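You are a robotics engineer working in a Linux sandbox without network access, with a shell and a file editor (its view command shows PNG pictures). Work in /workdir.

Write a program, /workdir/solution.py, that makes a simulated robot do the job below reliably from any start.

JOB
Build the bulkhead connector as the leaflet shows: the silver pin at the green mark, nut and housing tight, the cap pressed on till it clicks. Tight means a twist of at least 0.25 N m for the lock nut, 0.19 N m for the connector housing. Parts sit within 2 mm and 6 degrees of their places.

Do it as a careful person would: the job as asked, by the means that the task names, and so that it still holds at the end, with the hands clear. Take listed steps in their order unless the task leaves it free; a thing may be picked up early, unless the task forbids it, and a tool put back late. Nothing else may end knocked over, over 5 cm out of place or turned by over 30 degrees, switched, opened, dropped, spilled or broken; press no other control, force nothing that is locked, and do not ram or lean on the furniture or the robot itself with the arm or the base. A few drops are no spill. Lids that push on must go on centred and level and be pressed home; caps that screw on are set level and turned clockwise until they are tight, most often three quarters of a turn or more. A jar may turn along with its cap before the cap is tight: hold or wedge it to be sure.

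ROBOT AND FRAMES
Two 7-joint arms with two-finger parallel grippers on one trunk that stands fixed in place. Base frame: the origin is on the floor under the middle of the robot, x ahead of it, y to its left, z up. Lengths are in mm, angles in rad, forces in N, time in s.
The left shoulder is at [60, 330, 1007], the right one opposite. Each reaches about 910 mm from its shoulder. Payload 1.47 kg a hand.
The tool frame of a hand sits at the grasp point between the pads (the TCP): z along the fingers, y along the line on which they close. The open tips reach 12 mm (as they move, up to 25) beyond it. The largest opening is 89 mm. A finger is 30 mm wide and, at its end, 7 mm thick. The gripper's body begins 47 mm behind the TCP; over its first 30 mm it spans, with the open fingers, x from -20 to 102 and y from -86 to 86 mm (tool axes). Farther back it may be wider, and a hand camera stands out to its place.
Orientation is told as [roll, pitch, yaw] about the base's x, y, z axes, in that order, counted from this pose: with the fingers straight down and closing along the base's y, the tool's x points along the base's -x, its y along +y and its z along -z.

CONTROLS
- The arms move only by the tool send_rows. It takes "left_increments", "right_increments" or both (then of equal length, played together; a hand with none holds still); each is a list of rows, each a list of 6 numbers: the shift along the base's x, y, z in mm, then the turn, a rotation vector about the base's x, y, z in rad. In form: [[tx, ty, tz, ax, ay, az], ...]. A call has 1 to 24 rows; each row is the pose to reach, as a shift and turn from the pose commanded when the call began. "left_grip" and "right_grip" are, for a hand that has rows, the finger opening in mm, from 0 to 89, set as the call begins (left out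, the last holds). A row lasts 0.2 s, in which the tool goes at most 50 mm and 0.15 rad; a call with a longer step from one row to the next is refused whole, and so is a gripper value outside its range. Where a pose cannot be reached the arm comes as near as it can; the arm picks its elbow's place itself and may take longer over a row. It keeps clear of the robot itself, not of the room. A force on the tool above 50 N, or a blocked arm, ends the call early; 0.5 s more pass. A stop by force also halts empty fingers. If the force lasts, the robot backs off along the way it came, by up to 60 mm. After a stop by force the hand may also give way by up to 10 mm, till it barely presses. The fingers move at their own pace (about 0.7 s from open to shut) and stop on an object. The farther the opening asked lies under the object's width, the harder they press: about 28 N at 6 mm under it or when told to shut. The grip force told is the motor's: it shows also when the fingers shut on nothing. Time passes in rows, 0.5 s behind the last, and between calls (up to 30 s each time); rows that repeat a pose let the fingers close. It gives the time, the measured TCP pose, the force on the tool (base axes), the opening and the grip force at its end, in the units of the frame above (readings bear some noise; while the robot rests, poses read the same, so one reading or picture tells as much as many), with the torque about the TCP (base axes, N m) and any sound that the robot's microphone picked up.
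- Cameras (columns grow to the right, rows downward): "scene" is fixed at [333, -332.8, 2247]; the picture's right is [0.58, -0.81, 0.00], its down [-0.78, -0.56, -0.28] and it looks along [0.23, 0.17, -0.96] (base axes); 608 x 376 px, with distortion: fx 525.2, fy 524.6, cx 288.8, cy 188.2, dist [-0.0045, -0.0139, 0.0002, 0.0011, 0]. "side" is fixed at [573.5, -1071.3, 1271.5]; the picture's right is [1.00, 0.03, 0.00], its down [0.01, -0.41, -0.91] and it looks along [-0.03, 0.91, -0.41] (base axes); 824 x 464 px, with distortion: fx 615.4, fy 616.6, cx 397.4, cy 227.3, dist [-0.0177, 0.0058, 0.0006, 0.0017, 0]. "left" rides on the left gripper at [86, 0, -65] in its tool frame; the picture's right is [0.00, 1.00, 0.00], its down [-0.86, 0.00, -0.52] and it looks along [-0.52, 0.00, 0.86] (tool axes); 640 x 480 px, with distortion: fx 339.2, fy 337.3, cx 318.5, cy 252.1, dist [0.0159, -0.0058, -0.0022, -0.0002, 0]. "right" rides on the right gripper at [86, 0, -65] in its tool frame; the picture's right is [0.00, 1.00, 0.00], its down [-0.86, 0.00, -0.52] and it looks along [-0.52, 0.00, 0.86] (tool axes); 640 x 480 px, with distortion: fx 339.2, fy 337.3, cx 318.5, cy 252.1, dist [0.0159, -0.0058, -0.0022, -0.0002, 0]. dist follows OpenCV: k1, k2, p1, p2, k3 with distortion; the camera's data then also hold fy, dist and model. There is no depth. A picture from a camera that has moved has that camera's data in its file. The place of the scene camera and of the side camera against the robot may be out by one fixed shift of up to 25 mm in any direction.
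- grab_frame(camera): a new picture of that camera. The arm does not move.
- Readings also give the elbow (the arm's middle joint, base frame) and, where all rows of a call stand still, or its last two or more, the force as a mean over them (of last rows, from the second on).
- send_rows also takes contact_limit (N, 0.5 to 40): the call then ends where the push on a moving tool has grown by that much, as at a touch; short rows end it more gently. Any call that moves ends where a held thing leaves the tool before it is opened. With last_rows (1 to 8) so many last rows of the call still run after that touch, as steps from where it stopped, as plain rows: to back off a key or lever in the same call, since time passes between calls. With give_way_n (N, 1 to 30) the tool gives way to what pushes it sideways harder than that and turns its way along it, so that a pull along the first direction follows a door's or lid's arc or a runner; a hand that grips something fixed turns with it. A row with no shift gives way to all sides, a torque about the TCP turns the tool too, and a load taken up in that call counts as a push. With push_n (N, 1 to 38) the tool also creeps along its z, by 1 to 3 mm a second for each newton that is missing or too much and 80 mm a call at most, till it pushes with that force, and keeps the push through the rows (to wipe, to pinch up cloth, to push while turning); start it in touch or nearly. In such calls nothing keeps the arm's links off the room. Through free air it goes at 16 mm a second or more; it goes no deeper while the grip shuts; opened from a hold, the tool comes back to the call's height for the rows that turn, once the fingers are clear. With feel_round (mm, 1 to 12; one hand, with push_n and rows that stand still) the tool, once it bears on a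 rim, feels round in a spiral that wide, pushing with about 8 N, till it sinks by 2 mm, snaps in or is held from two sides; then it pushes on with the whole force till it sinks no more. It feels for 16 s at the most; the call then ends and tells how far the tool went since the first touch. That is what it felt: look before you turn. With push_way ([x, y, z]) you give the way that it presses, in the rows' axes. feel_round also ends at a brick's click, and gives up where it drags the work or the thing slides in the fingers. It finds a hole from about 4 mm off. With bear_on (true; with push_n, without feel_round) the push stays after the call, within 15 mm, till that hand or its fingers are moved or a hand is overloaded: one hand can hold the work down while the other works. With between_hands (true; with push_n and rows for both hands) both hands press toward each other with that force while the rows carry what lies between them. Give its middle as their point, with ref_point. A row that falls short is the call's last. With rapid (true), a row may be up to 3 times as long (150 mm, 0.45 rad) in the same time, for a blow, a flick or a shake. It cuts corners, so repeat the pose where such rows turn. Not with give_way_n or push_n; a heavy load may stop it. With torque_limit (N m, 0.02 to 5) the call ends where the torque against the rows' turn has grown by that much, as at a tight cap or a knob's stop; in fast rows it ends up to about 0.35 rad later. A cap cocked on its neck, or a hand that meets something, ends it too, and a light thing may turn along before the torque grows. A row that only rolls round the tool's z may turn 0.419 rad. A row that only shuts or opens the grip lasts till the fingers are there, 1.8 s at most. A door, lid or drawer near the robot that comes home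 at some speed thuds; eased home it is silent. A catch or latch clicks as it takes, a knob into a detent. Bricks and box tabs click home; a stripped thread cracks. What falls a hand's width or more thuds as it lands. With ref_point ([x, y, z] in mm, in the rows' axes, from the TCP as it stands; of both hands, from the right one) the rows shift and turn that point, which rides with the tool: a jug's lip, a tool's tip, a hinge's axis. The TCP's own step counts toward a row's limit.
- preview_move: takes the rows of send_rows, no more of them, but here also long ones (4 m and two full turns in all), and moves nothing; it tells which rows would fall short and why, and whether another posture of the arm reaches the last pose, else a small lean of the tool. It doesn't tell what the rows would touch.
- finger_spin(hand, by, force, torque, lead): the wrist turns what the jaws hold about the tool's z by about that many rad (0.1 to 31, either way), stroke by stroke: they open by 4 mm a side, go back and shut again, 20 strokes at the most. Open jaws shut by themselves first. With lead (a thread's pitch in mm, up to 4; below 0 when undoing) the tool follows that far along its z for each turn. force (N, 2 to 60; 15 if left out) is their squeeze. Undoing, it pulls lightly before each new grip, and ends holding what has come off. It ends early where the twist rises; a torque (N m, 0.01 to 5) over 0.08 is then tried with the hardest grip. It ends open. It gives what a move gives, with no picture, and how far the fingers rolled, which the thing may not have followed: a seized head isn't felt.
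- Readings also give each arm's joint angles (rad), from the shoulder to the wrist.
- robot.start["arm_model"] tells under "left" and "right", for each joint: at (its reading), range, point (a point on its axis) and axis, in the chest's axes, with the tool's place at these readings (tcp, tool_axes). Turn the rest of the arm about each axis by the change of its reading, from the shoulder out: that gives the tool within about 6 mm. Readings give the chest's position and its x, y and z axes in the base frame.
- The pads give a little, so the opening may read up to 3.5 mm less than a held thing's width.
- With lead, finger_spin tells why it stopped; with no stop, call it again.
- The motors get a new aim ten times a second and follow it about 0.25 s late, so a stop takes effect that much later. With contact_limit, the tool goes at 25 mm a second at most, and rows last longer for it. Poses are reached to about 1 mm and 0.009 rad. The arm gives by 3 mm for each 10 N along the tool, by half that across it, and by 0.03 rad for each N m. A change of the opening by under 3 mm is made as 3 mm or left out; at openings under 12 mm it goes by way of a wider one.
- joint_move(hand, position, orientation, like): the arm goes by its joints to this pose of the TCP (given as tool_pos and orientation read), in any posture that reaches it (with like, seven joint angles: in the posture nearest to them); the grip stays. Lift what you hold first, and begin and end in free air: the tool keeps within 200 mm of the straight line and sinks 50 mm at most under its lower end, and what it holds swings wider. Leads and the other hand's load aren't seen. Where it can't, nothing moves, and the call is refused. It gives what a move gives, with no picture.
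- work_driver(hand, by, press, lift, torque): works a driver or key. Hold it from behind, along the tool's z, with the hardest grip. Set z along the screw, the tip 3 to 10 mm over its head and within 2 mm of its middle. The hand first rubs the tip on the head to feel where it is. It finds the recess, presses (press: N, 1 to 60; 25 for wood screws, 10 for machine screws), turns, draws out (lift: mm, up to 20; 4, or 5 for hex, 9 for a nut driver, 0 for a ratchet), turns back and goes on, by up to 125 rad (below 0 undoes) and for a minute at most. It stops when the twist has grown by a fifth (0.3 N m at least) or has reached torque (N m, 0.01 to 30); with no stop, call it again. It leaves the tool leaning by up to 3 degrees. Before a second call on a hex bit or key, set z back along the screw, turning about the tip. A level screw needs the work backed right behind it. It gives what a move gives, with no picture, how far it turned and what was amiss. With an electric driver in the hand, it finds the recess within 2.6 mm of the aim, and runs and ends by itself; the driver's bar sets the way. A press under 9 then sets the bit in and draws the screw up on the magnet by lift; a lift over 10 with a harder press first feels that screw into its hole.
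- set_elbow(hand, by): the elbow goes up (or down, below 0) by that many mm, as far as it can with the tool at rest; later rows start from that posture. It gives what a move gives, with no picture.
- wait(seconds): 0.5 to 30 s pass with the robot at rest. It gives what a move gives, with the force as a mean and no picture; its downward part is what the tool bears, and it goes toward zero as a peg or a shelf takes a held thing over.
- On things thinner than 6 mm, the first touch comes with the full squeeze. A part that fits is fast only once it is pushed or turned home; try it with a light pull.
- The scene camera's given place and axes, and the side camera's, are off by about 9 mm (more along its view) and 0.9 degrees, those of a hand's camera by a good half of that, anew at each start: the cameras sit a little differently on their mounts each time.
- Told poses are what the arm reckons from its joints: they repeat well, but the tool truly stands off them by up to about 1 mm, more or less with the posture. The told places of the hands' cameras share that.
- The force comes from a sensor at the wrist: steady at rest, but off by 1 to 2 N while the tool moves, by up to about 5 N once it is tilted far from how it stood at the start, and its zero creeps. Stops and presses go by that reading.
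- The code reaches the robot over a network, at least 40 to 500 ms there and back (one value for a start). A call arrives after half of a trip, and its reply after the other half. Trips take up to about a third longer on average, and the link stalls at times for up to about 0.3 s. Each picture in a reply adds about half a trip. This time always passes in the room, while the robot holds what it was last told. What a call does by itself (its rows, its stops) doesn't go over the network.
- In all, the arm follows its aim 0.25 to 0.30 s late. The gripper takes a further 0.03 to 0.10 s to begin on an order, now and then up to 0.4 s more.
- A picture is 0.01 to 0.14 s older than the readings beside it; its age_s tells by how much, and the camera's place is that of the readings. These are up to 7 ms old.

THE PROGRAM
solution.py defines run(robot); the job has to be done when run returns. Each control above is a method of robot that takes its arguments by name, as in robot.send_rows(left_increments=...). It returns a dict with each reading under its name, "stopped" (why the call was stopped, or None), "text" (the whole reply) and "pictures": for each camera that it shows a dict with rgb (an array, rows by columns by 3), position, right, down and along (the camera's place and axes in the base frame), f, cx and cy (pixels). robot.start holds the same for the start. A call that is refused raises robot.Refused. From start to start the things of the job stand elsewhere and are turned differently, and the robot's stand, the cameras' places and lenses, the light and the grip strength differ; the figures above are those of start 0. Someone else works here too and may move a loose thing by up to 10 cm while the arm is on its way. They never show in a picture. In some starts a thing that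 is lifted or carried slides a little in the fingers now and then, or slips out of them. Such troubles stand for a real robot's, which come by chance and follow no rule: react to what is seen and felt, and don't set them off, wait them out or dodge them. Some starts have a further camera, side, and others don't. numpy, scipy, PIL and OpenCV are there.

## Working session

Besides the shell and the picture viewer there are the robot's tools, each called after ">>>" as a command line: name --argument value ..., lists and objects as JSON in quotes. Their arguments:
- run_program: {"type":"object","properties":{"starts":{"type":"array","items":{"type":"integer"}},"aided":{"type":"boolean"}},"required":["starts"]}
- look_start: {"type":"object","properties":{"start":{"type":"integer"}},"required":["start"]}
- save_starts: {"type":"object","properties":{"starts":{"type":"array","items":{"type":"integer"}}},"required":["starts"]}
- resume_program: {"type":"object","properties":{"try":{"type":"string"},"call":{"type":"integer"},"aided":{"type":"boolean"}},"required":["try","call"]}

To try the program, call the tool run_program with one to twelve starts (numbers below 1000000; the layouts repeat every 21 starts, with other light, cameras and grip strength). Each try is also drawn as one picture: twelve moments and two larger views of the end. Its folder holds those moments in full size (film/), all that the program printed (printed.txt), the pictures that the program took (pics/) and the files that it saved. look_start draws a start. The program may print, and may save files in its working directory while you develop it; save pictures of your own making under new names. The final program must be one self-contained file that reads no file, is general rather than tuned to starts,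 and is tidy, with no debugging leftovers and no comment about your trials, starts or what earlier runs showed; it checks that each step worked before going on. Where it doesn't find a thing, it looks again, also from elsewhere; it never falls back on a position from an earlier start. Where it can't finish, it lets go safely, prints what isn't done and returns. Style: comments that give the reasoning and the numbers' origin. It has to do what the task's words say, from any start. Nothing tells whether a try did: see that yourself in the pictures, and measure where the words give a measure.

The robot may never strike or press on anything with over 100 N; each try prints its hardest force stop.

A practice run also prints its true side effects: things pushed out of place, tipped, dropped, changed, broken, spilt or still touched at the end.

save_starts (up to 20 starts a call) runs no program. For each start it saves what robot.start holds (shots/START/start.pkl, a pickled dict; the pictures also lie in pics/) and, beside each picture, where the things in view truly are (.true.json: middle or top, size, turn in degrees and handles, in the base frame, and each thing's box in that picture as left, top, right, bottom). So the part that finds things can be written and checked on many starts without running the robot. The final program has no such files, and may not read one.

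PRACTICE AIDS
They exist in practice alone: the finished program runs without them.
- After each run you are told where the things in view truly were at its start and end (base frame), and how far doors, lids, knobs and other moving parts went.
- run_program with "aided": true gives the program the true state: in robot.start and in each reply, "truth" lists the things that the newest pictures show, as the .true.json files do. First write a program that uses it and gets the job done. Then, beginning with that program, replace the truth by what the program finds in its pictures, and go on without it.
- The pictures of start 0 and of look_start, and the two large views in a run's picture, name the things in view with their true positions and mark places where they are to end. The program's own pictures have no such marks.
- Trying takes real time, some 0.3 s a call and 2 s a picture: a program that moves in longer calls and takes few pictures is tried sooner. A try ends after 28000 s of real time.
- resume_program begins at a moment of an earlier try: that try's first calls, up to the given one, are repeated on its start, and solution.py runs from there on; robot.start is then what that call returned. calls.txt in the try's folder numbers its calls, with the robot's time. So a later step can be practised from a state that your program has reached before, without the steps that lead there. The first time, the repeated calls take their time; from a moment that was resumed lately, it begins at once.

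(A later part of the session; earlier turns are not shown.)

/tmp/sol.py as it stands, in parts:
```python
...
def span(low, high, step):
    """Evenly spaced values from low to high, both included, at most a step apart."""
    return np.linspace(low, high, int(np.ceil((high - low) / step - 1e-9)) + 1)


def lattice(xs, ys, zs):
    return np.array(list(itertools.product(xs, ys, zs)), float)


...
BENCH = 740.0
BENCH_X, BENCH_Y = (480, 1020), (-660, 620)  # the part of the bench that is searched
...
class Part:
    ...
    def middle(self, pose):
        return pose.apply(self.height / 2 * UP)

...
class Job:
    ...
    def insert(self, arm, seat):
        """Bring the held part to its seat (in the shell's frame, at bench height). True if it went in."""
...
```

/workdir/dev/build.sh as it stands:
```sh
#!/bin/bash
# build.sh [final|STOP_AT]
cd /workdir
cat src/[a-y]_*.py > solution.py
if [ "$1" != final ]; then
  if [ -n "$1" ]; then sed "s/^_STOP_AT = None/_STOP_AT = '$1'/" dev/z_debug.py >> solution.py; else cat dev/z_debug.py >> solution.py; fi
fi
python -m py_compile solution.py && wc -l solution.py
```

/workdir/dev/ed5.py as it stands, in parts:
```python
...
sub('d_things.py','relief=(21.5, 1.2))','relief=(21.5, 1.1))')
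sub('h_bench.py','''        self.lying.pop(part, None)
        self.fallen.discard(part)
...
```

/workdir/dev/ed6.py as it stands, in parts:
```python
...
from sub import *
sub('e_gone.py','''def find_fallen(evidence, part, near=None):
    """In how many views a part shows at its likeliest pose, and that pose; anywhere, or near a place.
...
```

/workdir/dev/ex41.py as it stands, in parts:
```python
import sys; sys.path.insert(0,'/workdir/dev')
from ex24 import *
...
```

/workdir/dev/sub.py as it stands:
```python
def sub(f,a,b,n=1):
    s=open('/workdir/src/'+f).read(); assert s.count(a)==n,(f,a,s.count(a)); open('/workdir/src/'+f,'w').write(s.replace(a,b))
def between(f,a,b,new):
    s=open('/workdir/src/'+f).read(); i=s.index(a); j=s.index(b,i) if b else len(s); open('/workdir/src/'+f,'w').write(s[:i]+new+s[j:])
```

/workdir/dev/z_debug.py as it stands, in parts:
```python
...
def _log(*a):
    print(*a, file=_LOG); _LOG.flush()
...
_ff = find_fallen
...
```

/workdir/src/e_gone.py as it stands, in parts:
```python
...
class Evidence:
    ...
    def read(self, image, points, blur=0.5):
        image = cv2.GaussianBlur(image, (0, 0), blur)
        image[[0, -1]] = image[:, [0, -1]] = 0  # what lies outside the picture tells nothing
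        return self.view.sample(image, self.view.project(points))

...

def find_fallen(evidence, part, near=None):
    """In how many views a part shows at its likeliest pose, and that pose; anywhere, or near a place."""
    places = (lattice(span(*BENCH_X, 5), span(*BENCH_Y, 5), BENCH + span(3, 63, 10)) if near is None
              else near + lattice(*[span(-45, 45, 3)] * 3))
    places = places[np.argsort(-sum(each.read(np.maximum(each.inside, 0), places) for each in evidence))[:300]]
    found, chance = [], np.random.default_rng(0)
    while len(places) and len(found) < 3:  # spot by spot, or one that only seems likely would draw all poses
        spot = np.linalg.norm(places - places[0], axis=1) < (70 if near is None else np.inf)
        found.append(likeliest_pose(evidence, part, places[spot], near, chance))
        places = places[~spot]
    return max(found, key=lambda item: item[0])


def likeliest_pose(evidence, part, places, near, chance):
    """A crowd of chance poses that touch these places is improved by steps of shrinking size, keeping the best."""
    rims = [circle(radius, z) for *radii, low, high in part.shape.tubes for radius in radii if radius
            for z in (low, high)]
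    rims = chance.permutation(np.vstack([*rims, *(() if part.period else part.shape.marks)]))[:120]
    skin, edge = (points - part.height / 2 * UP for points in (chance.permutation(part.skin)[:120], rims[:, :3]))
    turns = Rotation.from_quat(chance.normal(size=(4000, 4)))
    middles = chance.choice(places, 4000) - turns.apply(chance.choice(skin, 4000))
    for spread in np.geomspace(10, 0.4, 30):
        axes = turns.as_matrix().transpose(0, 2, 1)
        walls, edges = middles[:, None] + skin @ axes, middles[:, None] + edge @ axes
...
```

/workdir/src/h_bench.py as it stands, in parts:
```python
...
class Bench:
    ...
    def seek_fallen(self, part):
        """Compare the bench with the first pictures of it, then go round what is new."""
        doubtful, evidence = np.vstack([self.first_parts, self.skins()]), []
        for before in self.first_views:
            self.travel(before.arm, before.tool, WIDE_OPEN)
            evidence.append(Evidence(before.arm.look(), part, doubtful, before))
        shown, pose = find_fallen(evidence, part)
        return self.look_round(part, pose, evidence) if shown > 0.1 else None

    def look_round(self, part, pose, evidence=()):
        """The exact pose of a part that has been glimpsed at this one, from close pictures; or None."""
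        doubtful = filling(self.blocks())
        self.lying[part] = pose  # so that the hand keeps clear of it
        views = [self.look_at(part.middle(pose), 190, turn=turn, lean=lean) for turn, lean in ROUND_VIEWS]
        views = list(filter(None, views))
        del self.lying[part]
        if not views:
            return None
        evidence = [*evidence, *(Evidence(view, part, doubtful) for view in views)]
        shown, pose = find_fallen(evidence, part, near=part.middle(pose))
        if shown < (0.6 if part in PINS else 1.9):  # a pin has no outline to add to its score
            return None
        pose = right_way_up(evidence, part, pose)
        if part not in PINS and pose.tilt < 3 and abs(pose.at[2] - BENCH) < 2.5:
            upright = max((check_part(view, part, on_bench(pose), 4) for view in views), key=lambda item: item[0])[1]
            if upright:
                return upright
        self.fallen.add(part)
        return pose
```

```bash
cd /workdir && cat dev/sub.py && cat > dev/ed7.py <<'EOF'
import sys; sys.path.insert(0,'/workdir/dev')
from sub import *
between('e_gone.py','def find_fallen','def likeliest_pose','''def find_fallen(evidence, part, near=None):
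    """Poses at which a part may lie, anywhere or near a place: the likeliest first, each with its score."""
    places = (lattice(span(*BENCH_X, 5), span(*BENCH_Y, 5), BENCH + span(3, 63, 10)) if near is None
              else near + lattice(*[span(-45, 45, 3)] * 3))
    places = places[np.argsort(-sum(each.read(np.maximum(each.inside, 0), places) for each in evidence))[:300]]
    found = []
    while len(places) and len(found) < (3 if near is None else 1):
        found.append(likeliest_pose(evidence, part, places, near))
        # A spot that only seems likely draws all poses to itself, so the next search goes without it.
        places = places[np.linalg.norm(places - part.middle(found[-1][1]), axis=1) > 70]
    return sorted(found, key=lambda item: -item[0])


''')
sub('e_gone.py','''def likeliest_pose(evidence, part, places, near, chance):
    """A crowd of chance poses that touch these places is improved by steps of shrinking size, keeping the best."""
''','''def likeliest_pose(evidence, part, places, near):
    """In how many views a part shows at its likeliest pose, and that pose.

    A crowd of chance poses that touch these places is improved by steps of shrinking size, keeping the best."""
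    chance = np.random.default_rng(0)
''')
sub('h_bench.py','''        shown, pose = find_fallen(evidence, part)
        return self.look_round(part, pose, evidence) if shown > 0.1 else None
''','''        return next(filter(None, (self.look_round(part, pose, evidence)
                                  for shown, pose in find_fallen(evidence, part) if shown > 0.1)), None)
''')
sub('h_bench.py','''shown, pose = find_fallen(evidence, part, near=part.middle(pose))''','''shown, pose = find_fallen(evidence, part, near=part.middle(pose))[0]''')
EOF
python dev/ed7.py && cat dev/z_debug.py | head -150; cat dev/ex41.py
```

```text
def sub(f,a,b,n=1):
    s=open('/workdir/src/'+f).read(); assert s.count(a)==n,(f,a,s.count(a)); open('/workdir/src/'+f,'w').write(s.replace(a,b))
def between(f,a,b,new):
    s=open('/workdir/src/'+f).read(); i=s.index(a); j=s.index(b,i) if b else len(s); open('/workdir/src/'+f,'w').write(s[:i]+new+s[j:])


# ---- debug tail ----
import pickle as _pk, sys as _sys, time as _time, traceback as _tb
np.set_printoptions(precision=1, suppress=True, linewidth=200)
_LOG = open('log.txt', 'w'); _N = [0, 0]; _T = {}
_NAMES = {GASKET: 'flange gasket', NUT: 'lock nut', LOWER: 'lower insert', SEAL: 'seal disc', UPPER: 'upper insert', HOUSING: 'connector housing', RING: 'coding ring', CAP: 'dust cap', EARTH: 'earth pin', **{p: 'contact pin' for p in GOLD}}
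def _log(*a):
    print(*a, file=_LOG); _LOG.flush()
_print = print
def print(*a, **k):
    if 'file' not in k: _log('PRINT', *a)
    _print(*a, **k)
def _notes(r):
    return [l[:200].replace('the force on the tool changed by as much as was asked; the commanded pose now lies on the row','F').split(chr(39)+'s line')[0] for l in r['text'].split('\n') if l and not l.startswith(('left_', 'right_', 'chest', 'time:', 'stops so far')) and 'joints allow' not in l]
def _wrap(cls, name):
    def deco(f):
        old = getattr(cls, name); setattr(cls, name, lambda *a, **k: f(old, *a, **k))
    return deco
def _ps(p):
    return 'None' if p is None else '%s yaw %.1f tilt %.1f' % (p.at, p.yaw, p.tilt)
def _truth(part, pose):
    c = pose.apply([0, 0, part.height / 2]); ts = [t for t in _T.get('now', []) if t['name'] == _NAMES[part]]
    if not ts: return 'no truth'
    t = min(ts, key=lambda t: np.linalg.norm(c - t['centre']))
    if part is LOWER: c = pose.apply([0, 1, part.height / 2])
    return 'err %s dyaw %.1f truetilt %s' % (c - t['centre'], wrap(pose.yaw - t['yaw'], part.period) if part.period else 0, t['tilt'])
@_wrap(Arm, 'look')
def _(old, s):
    r = s.robot.grab_frame(camera=s.side); _N[0] += 1; _N[1] += 1
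    _T['now'] = r.get('truth', []); who = _sys._getframe(2).f_code.co_name
    d = dict(pictures=r['pictures'], truth=_T['now'], mount=(s.mount.at, s.mount.axes), state={k: v for k, v in s.reply.items() if k not in ('pictures', 'arm_model')},
             held=s.held and (s.held[0].name, s.held[1].at, s.held[1].axes))
    b = _T['job'].bench
    d['bench'] = {k: (getattr(b, k).at, getattr(b, k).axes) for k in ('fixture', 'shell', 'rack') if getattr(b, k)}; d['lying'] = [(p.name, q.at, q.axes) for p, q in b.lying.items()]; d['stand'] = b.stand and (b.stand.at, b.stand.axes); d['built'] = b.built; d['core'] = (_T['job'].core.at, _T['job'].core.axes)
    name = 'v%03d_%s_%s' % (_N[0], _T.get('step', ''), who); _pk.dump(d, open(name + '.pkl', 'wb')); _log('  look', name, 'call', _N[1])
    return View(r['pictures'][s.side], s)
@_wrap(Arm, 'follow')
def _(old, s, poses, opening=None, **k):
    ok = old(s, poses, opening, **k); _N[1] += (len(poses) + 21) // 22
    who = _sys._getframe(2).f_code.co_name; e = s.tool.at - poses[-1].at
    if who != 'glide' or not ok or _notes(s.reply) or np.linalg.norm(e) > 2:
        _log('    %s %s t%.0f n%d' % (s.side[0], who, s.reply['time'], len(poses)), s.tool.at, 'e', e, 'h%.0f' % s.tool.yaw, 'F', s.force, 'Mz', s.twist, 'w', s.opening, s.grip_force, _notes(s.reply) or '')
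    return ok
@_wrap(Arm, 'unwind')
def _(old, s):
    r = old(s); _N[1] += 1; _log("  unwind", r, s.side, s.tool.at, s.joints, _notes(s.reply) or ""); return r
@_wrap(Bench, 'calibrate')
def _(old, s, arm):
    old(s, arm); _log('  calib', arm.side, arm.mount.at - CAMERA.at, np.degrees(rotvec(arm.mount.axes @ CAMERA.axes.T)).round(2).tolist(), _ps(s.fixture))
@_wrap(Bench, 'anchor')
def _(old, s, view, arm):
    old(s, view, arm); t = [(t['centre'][:2], t['yaw']) for t in _T['now'] if t['name'] == 'connector shell']
    _log('  anchor', _ps(s.fixture), '| shell', _ps(s.fixture.inverse() @ s.shell), t, _T['fits'][-2:])
_fit = fit
def fit(*a, **k):
    r = _fit(*a, **k); _T.setdefault('fits', []).append(round(float(r[1]), 2)); return r
@_wrap(Job, 'take')
def _(old, s, grasp):
    src = s.bench.lying[grasp.part]; t = src @ grasp.hold; u = grasp.target @ grasp.hold; ln = lambda t: np.degrees(np.arcsin(t.axes[2, 0]))
    _log(' take', grasp.part.name, grasp.arm.side, 'h%.0f lean %.0f -> h%.0f lean %.0f gap %.0f' % (t.yaw, ln(t), u.yaw, ln(u), grasp.gap), _ps(src), 'to', grasp.target.at, 'cost %.1f' % grasp.cost, 'spare %.0f %.0f' % (grasp.arm.spare(t), grasp.arm.spare(u)))
    return old(s, grasp)
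@_wrap(Bench, 'resight')
def _(old, s, part, view):
    p = old(s, part, view); _log('  resight', _ps(p), _T['fits'][-1:], _truth(part, p) if p else ''); return p
@_wrap(Job, 'read_holes')
def _(old, s, arm, n):
    r = old(s, arm, n); _log('  holes', r); return r
@_wrap(Bench, 'seek')
def _(old, s, part, last, trust=True):
    t0 = _time.process_time(); r = old(s, part, last, trust); p = s.lying.get(part)
    _log('  SEEK', part.name, 'trust', trust, r, 'fallen', part in s.fallen, _ps(p), 'axis h%.0f' % heading_of(p.axes[:, 2]) if p else '', _truth(part, p) if p else '', 'cpu %.0f' % (_time.process_time() - t0)); return r
_ff = find_fallen
def find_fallen(ev, part, near=None):
    r = _ff(ev, part, near); _log('  find_fallen %.2f' % r[0], len(ev), part.middle(r[1]), 'tilt %.0f' % r[1].tilt); return r
@_wrap(Job, 'set_down')
def _(old, s, arm, pose):
    _log('  set_down', _ps(pose)); return old(s, arm, pose)
@_wrap(Job, 'check_in_hand')
def _(old, s, arm, view):
    part, a = arm.held; old(s, arm, view); b = arm.held[1]; F = spin(view.tool.yaw); A, B = view.tool @ a, view.tool @ b
    _log('  inhand', part.name, 'moved', (B.at - A.at) @ F, np.degrees(rotvec(B.axes @ A.axes.T)) @ F, _T['fits'][-2:], '| before', _truth(part, A), '| after', _truth(part, B))
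@_wrap(Job, 'inspect')
def _(old, s, part, seat):
    height = part.rest; p = old(s, part, seat); _log('  inspect', part.name, 'want', height, _ps(p), _T['fits'][-1:], _truth(part, s.bench.shell @ (p or seat.shifted(height * UP)))); return p
@_wrap(Job, 'press')
def _(old, s, *a):
    r = old(s, *a); _log('  press', a[0].name, a[1:], 'above %.1f' % r); return r
@_wrap(Job, '__init__')
def _(old, s, robot):
    old(s, robot); _T['job'] = s
def _step(cls, n):
    @_wrap(cls, n)
    def _(old, s, *a):
        _T['step'] = n; _log('STEP', n, 'call', _N[1], 'cpu %.0f' % _time.process_time())
        if n == _STOP_AT: raise Stuck('debug stop')
        return old(s, *a)
_STOP_AT = None
_step(Bench, 'survey')
for _n in ('gasket', 'nut', 'lower_insert', 'pins', 'seal', 'upper_insert', 'housing', 'ring', 'cap'): _step(Job, _n)
_run = run
def run(robot):
    try: _run(robot)
    except Exception: _log(_tb.format_exc()); raise
    _log('END call', _N[1], 'cpu %.0f' % _time.process_time())
import sys; sys.path.insert(0,'/workdir/dev')
from ex24 import *
def evid(run,k0,part):
    fs=sorted(glob.glob(f'/workdir/runs/{run}/v*.pkl'))
    n=next(i for i,f in enumerate(fs) if 'survey' not in f)
    _,b0=restore(run,n+1); job,b=restore(run,k0+1)
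    doubt=np.vstack([b0.skins(),b.skins()]); ev=[]
    for k in range(4):
        v,o=view(fs[k0+k]),view(fs[k]); o.arm.mount=v.arm.mount; ev.append(Evidence(v,part,doubt,o))
    return ev
if __name__=='__main__':
    ev=evid('058_start202',22,NUT)
    places=lattice(span(*BENCH_X, 5), span(*BENCH_Y, 5), BENCH + span(3, 63, 10))
    sc=sum(each.read(np.maximum(each.inside, 0), places) for each in ev); top=np.argsort(-sc)[:300]
    print(sc[top][[0,50,150,299]], (np.linalg.norm(places[top]-[617,231,769],axis=1)<36).sum())
    s,p=find_fallen(ev,NUT); print(s,NUT.middle(p),p.tilt)
    s,p=find_fallen(ev,NUT,near=np.array([617,231,769.])); print(s,NUT.middle(p),p.tilt)
    show([127+127*e.inside for e in ev[:2]],2)
```

```bash
cd /workdir && python - <<'EOF'
s=open('dev/z_debug.py').read()
s=s.replace("""r = _ff(ev, part, near); _log('  find_fallen %.2f' % r[0], len(ev), part.middle(r[1]), 'tilt %.0f' % r[1].tilt); return r""","""R = _ff(ev, part, near)
    for r in R: _log('  find_fallen %.2f' % r[0], len(ev), part.middle(r[1]), 'tilt %.0f' % r[1].tilt)
    return R""")
open('dev/z_debug.py','w').write(s)
EOF
dev/build.sh; cat dev/x_mid.py; cat dev/x_slip.py
```

```text
1946 solution.py

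def _midway(robot, parts, built, core_yaw=KEY):
    """a Job for a bench on which only these parts are still loose"""
    job = Job(robot); b = job.bench; _T['step'] = 'mid'
    for arm in b.arms: b.park(arm); arm.unwind()
    views = list(b.overviews(LOOKOUTS[:4]))
    b.fixture = b.shell = b.best_sighting(find_plate, views, 'fixture')
    for arm in b.arms: b.calibrate(arm)
    b.rack = b.best_sighting(find_rack, views, 'rack')
    for part in parts: b.lying[part] = b.best_sighting(lambda view: b.find(view, part), views, part.name)
    b.stand = Pose(b.fixture.at + [0, 170, 0], b.fixture.axes); b.built = built
    b.first_views, b.first_parts = views[:4], b.skins(); job.core = Pose(np.zeros(3), spin(core_yaw))
    return job

_DROP = {}
@_wrap(Bench, 'travel')
def _(old, s, arm, goal, opening=None):
    if not _DROP:
        rng = _DROP['rng'] = np.random.default_rng(int(abs(s.arms[0].robot.start['left_tool_pos'][0]) * 1e4) + _SEED)
        _DROP['todo'] = list(_WHICH(rng))
    rng = _DROP['rng']
    if arm.held and arm.held[0] in _DROP['todo'] and _sys._getframe(2).f_code.co_name == 'insert':
        part = arm.held[0]; _DROP['todo'].remove(part)
        height = max(s.safe_height(arm, arm.tool.toward(goal, sh)) for sh in span(0, 1, .05)); share = 0
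        if rng.random() < (.15 if part in PINS else .45):
            h = (height - arm.tool.at[2]) * rng.uniform(.6, 1); arm.rise(h - 8)
            arm.follow([arm.tool.shifted(z * UP) for z in (4, 7, 8, 8)], arm.opening + 12)
        else:
            arm.rise(height - arm.tool.at[2]); g = Pose(np.r_[goal.at[:2], max(goal.at[2], height)], goal.axes); share = rng.uniform(.1, 1.05); a = arm.tool; n = int(a.distance_to(g) / 22 + abs(a.yaw - g.yaw) / 7) + 2
            rows = [a.toward(g, x) for x in span(0, 1, 1 / n)[1:]]; cut = max(int(share * len(rows)), 1); rows += rows[-1:] * 4
            arm.follow(rows[:cut]); arm.follow(rows[cut:cut + 3] + rows[cut:cut + 3][-1:], arm.opening + 12)
        arm.held = None
        raise Missed(f'FORCED {part.name} {share:.1f}')
    return old(s, arm, goal, opening)
_SEED = 0
def _WHICH(rng):
    return [GASKET, LOWER, PINS[rng.integers(3)], PINS[3 + rng.integers(3)], HOUSING, [NUT, SEAL, UPPER, RING, CAP][rng.integers(5)]]
```

>>> resume_program --try "056_start202" --call 173 --aided true

```text
start 202: the program ran to its end; ended at 1276 s after 318 calls; force stops 0; side effects: none; picture: runs/059_start202/film.png
truly, at the start (base frame, mm): flange gasket middle [665.0, 120.0, 756.0], turned -90.0 degrees; lower insert middle [574.0, -208.0, 755.0], turned -1.0 degrees; earth pin middle [685.0, -235.0, 787.0], turned -90.0 degrees; contact pin middle [685.0, -271.0, 785.0], turned -90.0 degrees; contact pin middle [645.0, -199.0, 785.0], turned -90.0 degrees; contact pin middle [645.0, -235.0, 785.0], turned -90.0 degrees; contact pin middle [645.0, -271.0, 785.0], turned -90.0 degrees; contact pin middle [685.0, -199.0, 785.0], turned -90.0 degrees; seal disc middle [559.0, 171.0, 744.0], turned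 -79.0 degrees; upper insert middle [749.0, 37.0, 747.0], turned -140.0 degrees; coding ring middle [568.0, -322.0, 745.0], turned 90.0 degrees; lock nut middle [559.0, 50.0, 745.0], turned 175.0 degrees; connector housing middle [792.0, -122.0, 770.0], turned -119.0 degrees; dust cap middle [702.0, -409.0, 747.0], turned -138.0 degrees; connector shell middle [665.0, -50.0, 763.0], turned -90.0 degrees
truly, at the end (base frame, mm): flange gasket middle [580.0, 400.0, 764.0], turned -124.0 degrees; lower insert middle [574.0, -208.0, 755.0], turned -1.0 degrees; earth pin middle [685.0, -235.0, 787.0], turned -90.0 degrees; contact pin middle [685.0, -271.0, 785.0], turned -90.0 degrees; contact pin middle [645.0, -199.0, 785.0], turned -90.0 degrees; contact pin middle [645.0, -235.0, 785.0], turned -90.0 degrees; contact pin middle [645.0, -271.0, 785.0], turned -90.0 degrees; contact pin middle [685.0, -199.0, 785.0], turned -90.0 degrees; seal disc middle [585.0, 151.0, 744.0], turned 72.0 degrees; upper insert middle [749.0, 37.0, 747.0], turned -140.0 degrees; coding ring middle [579.0, -377.0, 745.0], turned -166.0 degrees; lock nut middle [580.0, 400.0, 778.0], turned 75.0 degrees; connector housing middle [792.0, -122.0, 770.0], turned -119.0 degrees; dust cap middle [702.0, -409.0, 747.0], turned -138.0 degrees; connector shell middle [580.0, 400.0, 761.0], turned -118.0 degrees
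the lock nut slipped out of the fingers; looking again
Stopped: the left arm does not get to [578. 227. 786.]. Not done: lock nut, lower insert, pins, seal disc, upper insert, housing, coding ring, cap.
```

```bash
cd /workdir && grep -vE "^  look|calib|anchor" runs/059_start202/log.txt | cut -c1-220 | tail -90
```

```text
    l grip t870 n1 [585.9 225.  767.7] e [-1.  -0.6 -2.5] h29 F [ 0.9 -0.5  0.3] Mz -0.05 w 67.6 0.0 
  SEEK lock nut trust True True fallen False [580.  222.4 740. ] yaw -0.0 tilt 0.0 axis h-114 err [ 1.   0.4 -0.5] dyaw 0.0 truetilt 0 cpu 0
 take lock nut left h-55 lean 19 -> h-32 lean 19 gap 7 [580.  222.4 740. ] yaw -0.0 tilt 0.0 to [665.5 -49.  776. ] cost 0.4 spare 247 87
  resight [579.4 221.5 740. ] yaw 0.0 tilt 0.0 [0.78] err [ 0.4 -0.5 -0.5] dyaw 0.0 truetilt 0
    l lower t885 n5 [578.3 222.3 766.5] e [-0.9  0.4 -0. ] h-55 F [ 0.5 -0.7  0.3] Mz 0.01 w 70.4 0.1 
    l grip t886 n1 [578.4 222.4 766.6] e [0.1 0.1 0.1] h-55 F [ 0.5 -0.7  0.3] Mz 0.01 w 57.6 16.7 
  inhand lock nut moved [0. 0. 0.] [0. 0. 0.] [0.69, 0.43] | before err [0.2 0.1 3.5] dyaw 0.0 truetilt 2 | after err [0.2 0.1 3.5] dyaw 0.0 truetilt 2
    l lower t899 n15 [664.4 -49.2 806.1] e [ 0.6 -0.5  5. ] h-32 F [ 0.6 -0.7  0.4] Mz 0.05 w 57.2 17.1 ['stopped in row 15 (left hand): F']
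    l lower t903 n5 [664.4 -49.6 806.3] e [-0.2 -0.4  5.2] h-32 F [-0.1 -1.1 -0.5] Mz 0.03 w 57.2 16.3 ['stopped in row 5 (left hand): F']
    l lower t908 n6 [664.1 -49.  805.9] e [ 1.2 -0.8  4.8] h-32 F [ 0.3 -3.   3.3] Mz 0.01 w 57.2 16.4 
    l glide t910 n4 [663.7 -48.8 806.1] e [-0.4  0.2 -2.8] h-32 F [ 1.4 -3.9  0.3] Mz 0.02 w 57.2 16.8 
    l lower t913 n4 [664.4 -48.7 805.6] e [ 0.1 -0.8  4.5] h-32 F [ 0.1 -2.  -1. ] Mz 0.04 w 57.2 16.4 ['stopped in row 4 (left hand): F']
    l lower t917 n5 [664.  -49.4 805.7] e [0.7 0.1 4.6] h-32 F [-0.4  1.3  4. ] Mz -0.02 w 57.2 16.2 
    l glide t919 n4 [663.5 -49.4 805.7] e [-0.5  0.  -3. ] h-32 F [ 1.3 -0.1  2. ] Mz 0.05 w 57.2 16.5 
    l lower t922 n4 [664.4 -49.6 805.6] e [-1.1  0.2  4.5] h-32 F [-0.5  0.1  1.6] Mz 0.02 w 57.2 17.0 ['stopped in row 4 (left hand): F']
    l glide t925 n4 [664.  -48.7 809. ] e [ 1.9 -1.1  1.6] h-32 F [ 1.6 -3.6 -0.7] Mz 0.05 w 57.2 16.4 
    l lower t927 n6 [663.8 -48.6 808. ] e [ 1.7 -1.   6.9] h-32 F [ 0.5 -1.1 -1.8] Mz 0.02 w 57.2 16.0 ['stopped in row 6 (left hand): F']
  inhand lock nut moved [0. 0. 0.] [0. 0. 0.] [0.8, 0.76] | before err [-0.4 -0.5  3. ] dyaw 0.0 truetilt 1 | after err [-0.4 -0.5  3. ] dyaw 0.0 truetilt 1
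    l lower t937 n15 [664.1 -48.8 805.7] e [ 0.3 -0.   4.6] h-32 F [ 1.1 -0.8  0.2] Mz 0.03 w 57.2 16.9 ['stopped in row 15 (left hand): F']
    l lower t941 n6 [664.5 -49.5 808.8] e [-0.2 -0.2  7.7] h-32 F [-0.6 -0.6 -0.3] Mz 0.0 w 57.2 17.1 ['stopped in row 3 (left hand): F']
    l lower t947 n8 [663.4 -48.6 805.6] e [ 0.4 -0.4  4.5] h-32 F [ 1.4 -3.8  0.4] Mz 0.04 w 57.2 17.1 ['stopped in row 8 (left hand): F']
    l lower t951 n5 [664.2 -48.4 805.7] e [-0.1 -0.4  4.6] h-32 F [-2.  -3.2  0.1] Mz 0.06 w 57.2 16.1 ['stopped in row 4 (left hand): F']
    l lower t956 n5 [664.1 -49.  805.7] e [0.8 0.5 4.6] h-32 F [ 0.3 -0.2  3.6] Mz 0.01 w 57.2 16.8 
    l glide t957 n4 [663.1 -48.8 806. ] e [-1.   0.2 -2.7] h-32 F [ 1.9 -0.6  0.8] Mz 0.03 w 57.2 16.9 
    l lower t961 n4 [664.8 -49.7 805.6] e [-0.7  0.1  4.5] h-32 F [-1.5 -0.2  1.4] Mz 0.03 w 57.2 16.7 ['stopped in row 4 (left hand): F']
    l glide t962 n4 [665.  -49.9 806. ] e [ 0.2 -0.2 -2.6] h-32 F [-2.2 -0.1 -0.8] Mz 0.03 w 57.2 17.1 
    l glide t964 n4 [664.2 -49.5 808.3] e [ 2.1 -1.8  2.3] h-32 F [ 1.6 -2.4 -1. ] Mz 0.0 w 57.2 16.5 
    l lower t966 n5 [663.1 -48.1 809.9] e [ 1.  -0.4  8.8] h-32 F [ 2.4 -3.2 -0.5] Mz 0.03 w 57.2 17.2 ['stopped in row 5 (left hand): F']
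  set_down [579.4 221.5 740. ] yaw 0.0 tilt 0.0
    l glide t967 n5 [661.6 -47.2 821.7] e [-1.5  0.9 -2.2] h-32 F [-0.7 -2.5 -2.1] Mz 0.03 w 57.2 16.3 
    l glide t969 n18 [647.3  -0.8 823. ] e [  68.6 -223.4   36.4] h-36 F [-0.2 -1.2  0.9] Mz -0.01 w 49.2 0.3 ['stopped in row 4 (left hand): the held thing left the tool; the commanded pose is now the measured one']
PRINT the lock nut slipped out of the fingers; looking again
  find_fallen 1.78 4 [665.2 -51.  776.5] tilt 5
  find_fallen 0.45 4 [664.  128.1 765.5] tilt 126
  find_fallen 4.59 8 [665.3 -49.6 784.1] tilt 1
  SEEK lock nut trust True True fallen True [665.4 -49.6 779.6] yaw 172.3 tilt 0.7 axis h-159 err [0.3 0.4 0.1] dyaw 0.0 truetilt 0 cpu 14
 take lock nut left h-33 lean 19 -> h-51 lean 19 gap 7 [665.4 -49.6 779.6] yaw 172.3 tilt 0.7 to [600. 225. 740.] cost 0.3 spare 88 231
    l lower t1055 n5 [665.  -49.8 805.6] e [ 0.2 -0.3 -0.5] h-33 F [ 0.8 -0.7  0.7] Mz 0.04 w 70.8 0.1 
    l grip t1056 n1 [665.1 -49.8 806.4] e [0.1 0.  0.8] h-33 F [ 0.8 -0.9  0.6] Mz 0.04 w 57.6 16.6 
  set_down [600. 225. 740.] yaw 154.3 tilt 0.0
    l glide t1062 n18 [602.  223.6 792.4] e [ 2.  -1.3  5.6] h-51 F [-0.9 -0.8  8.4] Mz 0.03 w 57.6 16.3 
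    l glide t1066 n14 [647.8 471.4 973.9] e [-2.2  1.4 -6.1] h0 F [ 0.3 -1.1 -1.2] Mz 0.05 w 57.6 16.9 
  unwind None left [649.8 470.5 979.9] [-0.267, 0.326, 0.021, 1.632, 0.045, 1.016, -0.267] 
  unwind None left [649.8 470.6 979.7] [-0.265, 0.326, 0.019, 1.632, 0.045, 1.016, -0.267] 
    l glide t1072 n14 [602.4 226.  792.1] e [2.4 1.1 5.3] h-51 F [-0.5  0.9  7.5] Mz 0.06 w 57.6 16.4 
    l lower t1076 n21 [600.4 223.4 790.6] e [ 0.4 -1.5 29.8] h-51 F [ 0.3 -1.1  0.8] Mz 0.03 w 57.6 16.3 ['stopped in row 5 (left hand): F']
    l grip t1078 n1 [600.8 223.7 790.6] e [0.4 0.3 0. ] h-51 F [ 1.1 -1.1  0.3] Mz 0.02 w 67.2 0.1 
  find_fallen 2.60 4 [598.3 224.9 760. ] tilt 169
  find_fallen 1.28 4 [667.5 -50.5 749.8] tilt 12
  find_fallen 0.59 4 [664.4 127.5 766.1] tilt 126
  find_fallen 8.53 8 [600.  224.2 777.8] tilt 1
  SEEK lock nut trust True True fallen True [599.9 224.2 773.3] yaw -129.5 tilt 0.7 axis h-15 err [-0.   0.2 -0.2] dyaw 0.0 truetilt 0 cpu 16
 take lock nut left h-15 lean 11 -> h-52 lean 12 gap 7 [599.9 224.2 773.3] yaw -129.5 tilt 0.7 to [580. 225. 740.] cost 0.7 spare 223 233
    l lower t1148 n5 [597.8 225.2 798.4] e [-0.4  0.5 -0.4] h-14 F [ 0.5 -0.9  0.4] Mz 0.05 w 70.8 0.0 
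    l grip t1149 n1 [597.9 225.  798.9] e [ 0.1 -0.2  0.5] h-14 F [ 0.5 -1.1  0.6] Mz 0.05 w 57.2 19.8 
  set_down [580. 225. 740.] yaw -166.5 tilt 0.0
    l glide t1152 n9 [581.7 227.3 791.4] e [3.3 0.4 5.8] h-52 F [ 2.5 -0.1  9.3] Mz 0.06 w 57.2 18.5 
    l glide t1155 n13 [646.8 469.4 973.9] e [-3.2 -0.6 -6.1] h0 F [ 0.5 -1.  -1.1] Mz 0.04 w 57.2 16.4 
  unwind None left [650.2 469.8 980.3] [-0.272, 0.328, 0.03, 1.627, 0.037, 1.021, -0.26] 
  unwind None left [650.  470.1 980. ] [-0.274, 0.328, 0.031, 1.627, 0.037, 1.021, -0.26] 
    l glide t1161 n13 [581.2 227.6 790.8] e [2.8 0.7 5.2] h-51 F [1.4 1.  6.4] Mz 0.05 w 57.2 17.5 
    l lower t1165 n21 [578.6 226.3 791. ] e [ 0.2 -0.6 31.4] h-51 F [ 0.5 -0.3  0.5] Mz 0.02 w 57.2 16.8 ['stopped in row 2 (left hand): F']
    l grip t1166 n1 [578.6 226.3 791. ] e [0. 0. 0.] h-51 F [ 0.6 -0.7  0.1] Mz 0.03 w 67.2 0.0 
  find_fallen 2.23 4 [579.6 225.3 767.4] tilt 146
  find_fallen 1.35 4 [667.6 -47.6 752.7] tilt 162
  find_fallen 0.10 4 [665.4 117.1 773.5] tilt 122
  find_fallen 8.49 8 [581.4 223.1 777.9] tilt 0
  SEEK lock nut trust True True fallen True [581.3 223.1 773.4] yaw -81.2 tilt 0.5 axis h-2 err [ 0.4  0.1 -0.1] dyaw 0.0 truetilt 0 cpu 17
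 take lock nut left h-16 lean 12 -> h-51 lean 12 gap 7 [581.3 223.1 773.4] yaw -81.2 tilt 0.5 to [580. 225. 740.] cost 0.7 spare 242 233
    l lower t1237 n5 [579.3 223.9 799.1] e [-0.2  0.2  0.2] h-16 F [ 1.1 -0.7  0.2] Mz 0.03 w 70.8 0.0 
    l grip t1238 n1 [579.1 223.6 799. ] e [-0.2 -0.3 -0.1] h-16 F [ 1.  -0.5  0.3] Mz 0.04 w 57.6 19.4 
  set_down [580. 225. 740.] yaw -116.2 tilt 0.0
    l glide t1241 n9 [581.  224.7 791.5] e [ 2.5 -2.2  5.9] h-52 F [ 0.  -3.1 10.2] Mz 0.02 w 57.2 19.0 
    l glide t1244 n13 [647.7 471.9 974.3] e [-2.3  1.9 -5.7] h0 F [ 1.  -1.1 -1.5] Mz 0.05 w 57.2 18.9 
  unwind None left [650.2 469.7 980. ] [-0.272, 0.326, 0.033, 1.63, 0.03, 1.018, -0.255] 
  unwind None left [650.3 470.2 979.8] [-0.276, 0.328, 0.035, 1.628, 0.03, 1.018, -0.255] 
    l glide t1250 n13 [580.9 227.6 791.5] e [2.4 0.7 5.9] h-51 F [1.6 1.3 7.3] Mz 0.02 w 56.8 18.7 
    l glide t1253 n13 [647.1 469.  974. ] e [-2.9 -1.  -6. ] h0 F [ 0.7 -1.1 -1.3] Mz 0.05 w 56.8 18.4 
  unwind None left [649.5 470.3 979.9] [-0.265, 0.323, 0.023, 1.635, 0.04, 1.014, -0.262] 
  unwind None left [649.7 469.9 980. ] [-0.265, 0.323, 0.023, 1.635, 0.04, 1.012, -0.262] 
    l glide t1258 n13 [581.4 228.7 791.4] e [2.9 1.8 5.8] h-51 F [0.  1.6 7.1] Mz 0.06 w 56.8 19.4 
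    l glide t1262 n13 [647.2 468.7 974. ] e [-2.8 -1.3 -6. ] h-0 F [ 0.7 -0.7 -1.9] Mz 0.04 w 56.8 18.8 
  unwind None left [649.6 470.2 979.9] [-0.258, 0.326, 0.012, 1.63, 0.051, 1.019, -0.272] 
  unwind None left [649.6 470.  980.1] [-0.258, 0.326, 0.012, 1.63, 0.051, 1.019, -0.272] 
PRINT Stopped: the left arm does not get to [578. 227. 786.]. Not done: lock nut, lower insert, pins, seal disc, upper insert, housing, coding ring, cap.
  set_down [579.9 400.  740.9] yaw -65.0 tilt 1.9
    l glide t1266 n11 [580.4 401.1 791.4] e [2.2 1.  4.8] h0 F [0.  0.6 5.9] Mz 0.05 w 56.8 18.7 
    l lower t1271 n21 [578.5 399.9 791.3] e [ 0.3 -0.2 30.7] h-0 F [ 0.1 -0.8  0.9] Mz 0.05 w 56.8 18.2 ['stopped in row 4 (left hand): F']
    l grip t1272 n1 [578.5 399.9 791.3] e [0. 0. 0.] h-0 F [ 0.8 -0.9  0.1] Mz 0.05 w 67.2 0.1 
END call 318 cpu 89
```

View /workdir/runs/059_start202/film.png

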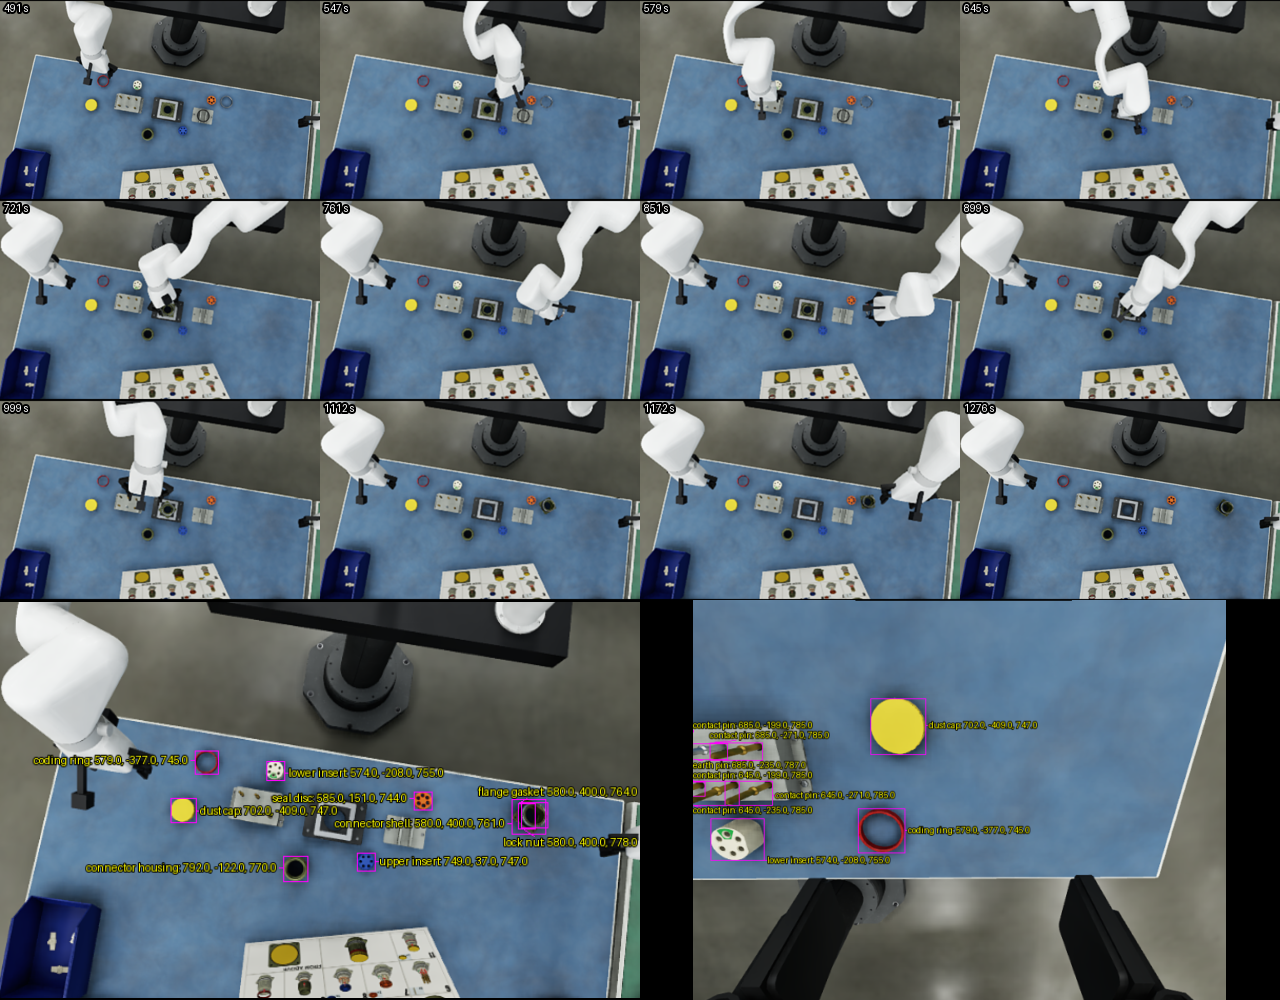

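```bash
cd /workdir && cat src/d_things.py; grep -vE "^  look|calib|anchor" runs/059_start202/log.txt | cut -c1-200 | head -75 | grep -E "STEP|take|SEEK|inspect|press|set_down|inhand|find_f"
```

```text
# ---------------------------------------------------------------------------------------------
# The things of the job. Sizes and colours were measured in close pictures, heights by touch.
# A thing's frame has its origin in the middle of its underside.
# ---------------------------------------------------------------------------------------------

BENCH = 740.0
BENCH_X, BENCH_Y = (480, 1020), (-660, 620)  # the part of the bench that is searched
PITCH_CIRCLE = 12.4  # radius on which the six pins stand
KEY = -90.0  # heading of the green mark in the fixture's frame when the two key flats meet
THREAD = 2.0  # pitch of the barrel's thread

# The fixture's frame has x pointing away from the barrel's key flat, which faces the robot.
PLATE = Shape((0, 0, 1), 80, [rectangle(44, 44, 23.6), rectangle(32.35, 32.35, 23.6, inward=True)])
FLANGE = Shape((0, 1, 0), 50, [circle(2.0, 24, True, corner[:2])
                               for corner in lattice([-25.8, 25.8], [-25.8, 25.8], [0])])
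SLOTS = lattice([-20, 20], [-36, 0, 36], [4])  # where the pins' feet stand in the rack
RACK_TOP = 29.0
RACK = Shape((1, 0, -0.3), 50,
             [rectangle(38, 54, RACK_TOP)] + [circle(3.7, RACK_TOP, True, slot[:2]) for slot in SLOTS])


def six_holes(radius, height):
    return [circle(radius, height, True, PITCH_CIRCLE * level(a)[:2]) for a in range(0, 360, 60)]


@dataclass(eq=False)
class Part:
    """A loose part. Heights are those of its underside above the bench."""
    name: str
    shape: Shape
    paint: tuple  # colour of its top face
    face: float  # a radius at which the top face shows that colour all round
    bite: float  # how far above its underside the fingers' lowest corner grips it
    mouth: float  # height at which it meets what it goes onto or into
    rest: float  # height at which it then comes to rest
    start: float = 0.0  # height at which it lies ready
    period: float = 0.0  # it fits again when turned by this much; 0 if the turn does not matter
    floor: float = 0.0  # the fingers must stay above this height while they set it in
    spread: float = 0.0  # opening at which the fingertips can press on it, clear of what stands out above it
    pinch: float = 0.0  # thickness of its wall or shaft, if it is held by that
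    squeeze: float = 7.0  # how far under its width the fingers are told to shut; 6 gives full force
    slide: float = 0.0  # how far it can slide down between the pads and still be held
    relief: tuple = ()  # (radius, ratio): seen from below, its rim is over so much brighter than that circle

    @property
    def radius(self):
        return max(tube[1] for tube in self.shape.tubes)

    @property
    def height(self):
        return max(tube[3] for tube in self.shape.tubes)

    @property
    def width(self):
        return self.pinch or 2 * self.radius

    def cloud(self):
        """Points all over its outside."""
        return np.vstack([circle(outer, z)[::3, :3] for _, outer, low, high in self.shape.tubes
                          for z in span(low, high, 15)])

    def skin(self):
        """Points close together on its outer wall."""
        return np.vstack([circle(outer, z)[:, :3] for _, outer, low, high in self.shape.tubes
                          for z in span(low + 0.5, high - 0.5, 2.5)])

    def middle(self, pose):
        return pose.apply(self.height / 2 * UP)

    def bottom(self, pose):
        return pose.apply(self.cloud)[:, 2].min()

    def top(self, pose):
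        return pose.apply(self.cloud)[:, 2].max()

    def resting(self, spot, axes):
        """The pose with these axes in which it just touches the mat, its middle over a spot."""
        pose = Pose(spot - self.height / 2 * axes[:, 2], axes)
        return pose.shifted((BENCH - self.bottom(pose)) * UP)

    def upended(self, pose):
        return pose @ Pose(self.height * UP, np.diag([1.0, -1.0, -1.0]))


def pin_shape(length):
    """The flat end of a pin and the cone on its collar mirror the ceiling light."""
    return Shape((0.5, 0.5, 0), 90, [circle(1.7, length)],
                 [(0, 2.75, 0, 47), (0, 4.3, 47, 49), (0, 2.75, 49, length - 1)])


GASKET = Part("gasket", Shape((-0.5, -0.5, 0), 60, [], [(25, 29.1, 0, 4)]),
              (29, 34, 40), 27, bite=0.3, mouth=45, rest=24, start=14, floor=45.5, spread=54.2, pinch=4)
NUT = Part("lock nut", Shape((1, 0, -0.3), 35, [circle(25.3, 9, True)], [(0, 28.6, 0, 9)]),
           (108, 121, 138), 27, bite=1.5, mouth=45, rest=36, spread=51.2)
LOWER = Part("lower insert", Shape((0, 1, 0), 80, six_holes(3.0, 30), [(0, 21.1, 0, 31)], flat=18.5),
             (218, 233, 236), 4, bite=18, mouth=45, rest=24, period=360, floor=46)
EARTH = Part("silver pin", pin_shape(86),
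             (150, 160, 180), 0, bite=55, mouth=55, rest=7, floor=95, pinch=5.5, slide=22)
GOLD = [replace(EARTH, name="gold pin", shape=pin_shape(83), paint=(115, 92, 38)) for _ in range(5)]
SEAL = Part("seal disc", Shape((1, 0, -0.6), 100, six_holes(4.5, 9), [(0, 20.75, 0, 9)]),
            (205, 112, 45), 4, bite=1.5, mouth=93, rest=55, period=60, spread=35.5, squeeze=5.5)
UPPER = Part("upper insert", Shape((-0.5, -0.5, 1), 60, six_holes(3.25, 14),
                                   [(0, 20.8, 0, 10), (0, 17.3, 10, 14)]),
             (47, 93, 212), 4, bite=1.5, mouth=93, rest=64, period=60, spread=35.5, relief=(4, 0.92))
HOUSING = Part("housing", Shape((0.5, 0.5, -0.7), 40, [circle(23.85, 60), circle(21.7, 60, True)],
                                [(0, 27.9, 0, 36), (0, 23.7, 36, 60)]),
               (92, 105, 76), 22.7, bite=15, mouth=93, rest=44, spread=40, slide=22)
RING = Part("coding ring", Shape((1, -1, 0), 90, [circle(24.15, 10, True)], [(0, 27.6, 0, 10)]),
            (150, 49, 55), 25.8, bite=1.5, mouth=98, rest=74, spread=49.2)
CAP = Part("cap", Shape((0.5, 0.5, -1), 120, [], [(0, 27.55, 0, 15)]),
           (210, 210, 62), 15, bite=2.5, mouth=98, rest=89, relief=(21.5, 1.1))
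PINS = (EARTH, *GOLD)
LOOSE = (GASKET, NUT, LOWER, SEAL, UPPER, HOUSING, RING, CAP)
WHITE_PLATE = (195, 203, 215)
GREY_RACK = (165, 175, 182)
GREENNESS = (-0.5, 1, -0.5)
STEP survey call 0 cpu 0
STEP gasket call 35 cpu 14
 take gasket left h-25 lean 19 -> h-32 lean 19 gap 4 [665.1 120.6 754. ] yaw 0.0 tilt 0.0 to [665.5 -49.3 785.2] cost 0.8 spare 154 83
    l take t593 n2 [679.4 143.1 782.9] e [0.1 0.  1. ] h-25 F [ 0.6 -0.6  2.3] Mz 0.02 w 13.2 0.1 
  inhand gasket moved [-0.2 -0.4  3.6] [-2.5  0.1  0.3] [0.53, 0.71] | before err [ 0.9  0.1 -0.7] dyaw 0.0 truetilt 4 | after err [ 0.6 -0.1  2.8] dyaw 0.0 truetilt 4
    r press t627 n8 [665.6 -49.1 789.7] e [ 0.8  0.3 -0.7] h115 F [-2.7 -1.4  9.9] Mz 0.01 w 55.2 4.3 
  press gasket (10, 90) above -0.2
    r press t640 n8 [665.3 -49.  790.2] e [ 0.3  0.3 -0.4] h24 F [-5.8 -2.9 10.2] Mz 0.02 w 55.2 2.5 
  press gasket (10, 0) above 0.3
STEP nut call 60 cpu 15
 take lock nut left h-55 lean 19 -> h-32 lean 19 gap 7 [580.7 223.4 740. ] yaw -0.0 tilt 0.0 to [664.9 -49.7 776. ] cost 0.4 spare 246 87
  inhand lock nut moved [ 0.1 -0.2 -0.9] [-0.1  6.6  0.1] [0.52, 0.61] | before err [ 0.4  0.3 -0.3] dyaw 0.0 truetilt 180 | after err [ 0.8 -0.2 -1.3] dyaw 0.0 truetilt 180
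  inhand lock nut moved [0. 0. 0.] [0. 0. 0.] [0.54, 0.54] | before err [ 0.9 -0.6 -0.4] dyaw 0.0 truetilt 173 | after err [ 0.9 -0.6 -0.4] dyaw 0.0 truetilt 173
  inspect lock nut want 36 [ 0.5  0.5 30.2] yaw -0.0 tilt 3.4 [0.51] err [0.1 1.7 2.7] dyaw 0.0 truetilt 180
    r press t696 n8 [666.1 -47.8 800. ] e [ 0.5  0.4 -5.4] h25 F [-0.2  0.   5.2] Mz 0.0 w 51.2 0.4 
  press lock nut (5,) above -7.4
 take lock nut left h0 lean -38 -> h99 lean 49 gap 7 [665.5 -49.  777. ] yaw 0.0 tilt 180.0 to [615.5 225.  769. ] cost 5.8 spare -1 52
  set_down [615.5 225.  769. ] yaw 99.0 tilt 93.0
  find_fallen 1.68 4 [620.3 230.3 770. ] tilt 90
  find_fallen -0.19 4 [667.  138.7 769. ] tilt 95
  find_fallen 6.19 8 [620.  230.  768.8] tilt 91
  SEEK lock nut trust True True fallen True [620.7 225.5 768.8] yaw 10.5 tilt 89.5 axis h99 err [ 0.  -0.  -0.2] dyaw 0.0 truetilt 90 cpu 14
 take lock nut left h-81 lean 18 -> h28 lean -35 gap 7 [620.7 225.5 768.8] yaw 10.5 tilt 89.5 to [580.4 222.4 756.9] cost 1.4 spare 178 65
  set_down [580.4 222.4 756.9] yaw -176.9 tilt 36.5
  SEEK lock nut trust True True fallen False [580.  222.4 740. ] yaw -0.0 tilt 0.0 axis h-114 err [ 1.   0.4 -0.5] dyaw 0.0 truetilt 0 cpu 0
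 take lock nut left h-55 lean 19 -> h-32 lean 19 gap 7 [580.  222.4 740. ] yaw -0.0 tilt 0.0 to [665.5 -49.  776. ] cost 0.4 spare 247 87
  inhand lock nut moved [0. 0. 0.] [0. 0. 0.] [0.69, 0.43] | before err [0.2 0.1 3.5] dyaw 0.0 truetilt 2 | after err [0.2 0.1 3.5] dyaw 0.0 truetilt 2
  inhand lock nut moved [0. 0. 0.] [0. 0. 0.] [0.8, 0.76] | before err [-0.4 -0.5  3. ] dyaw 0.0 truetilt 1 | after err [-0.4 -0.5  3. ] dyaw 0.0 truetilt 1
```

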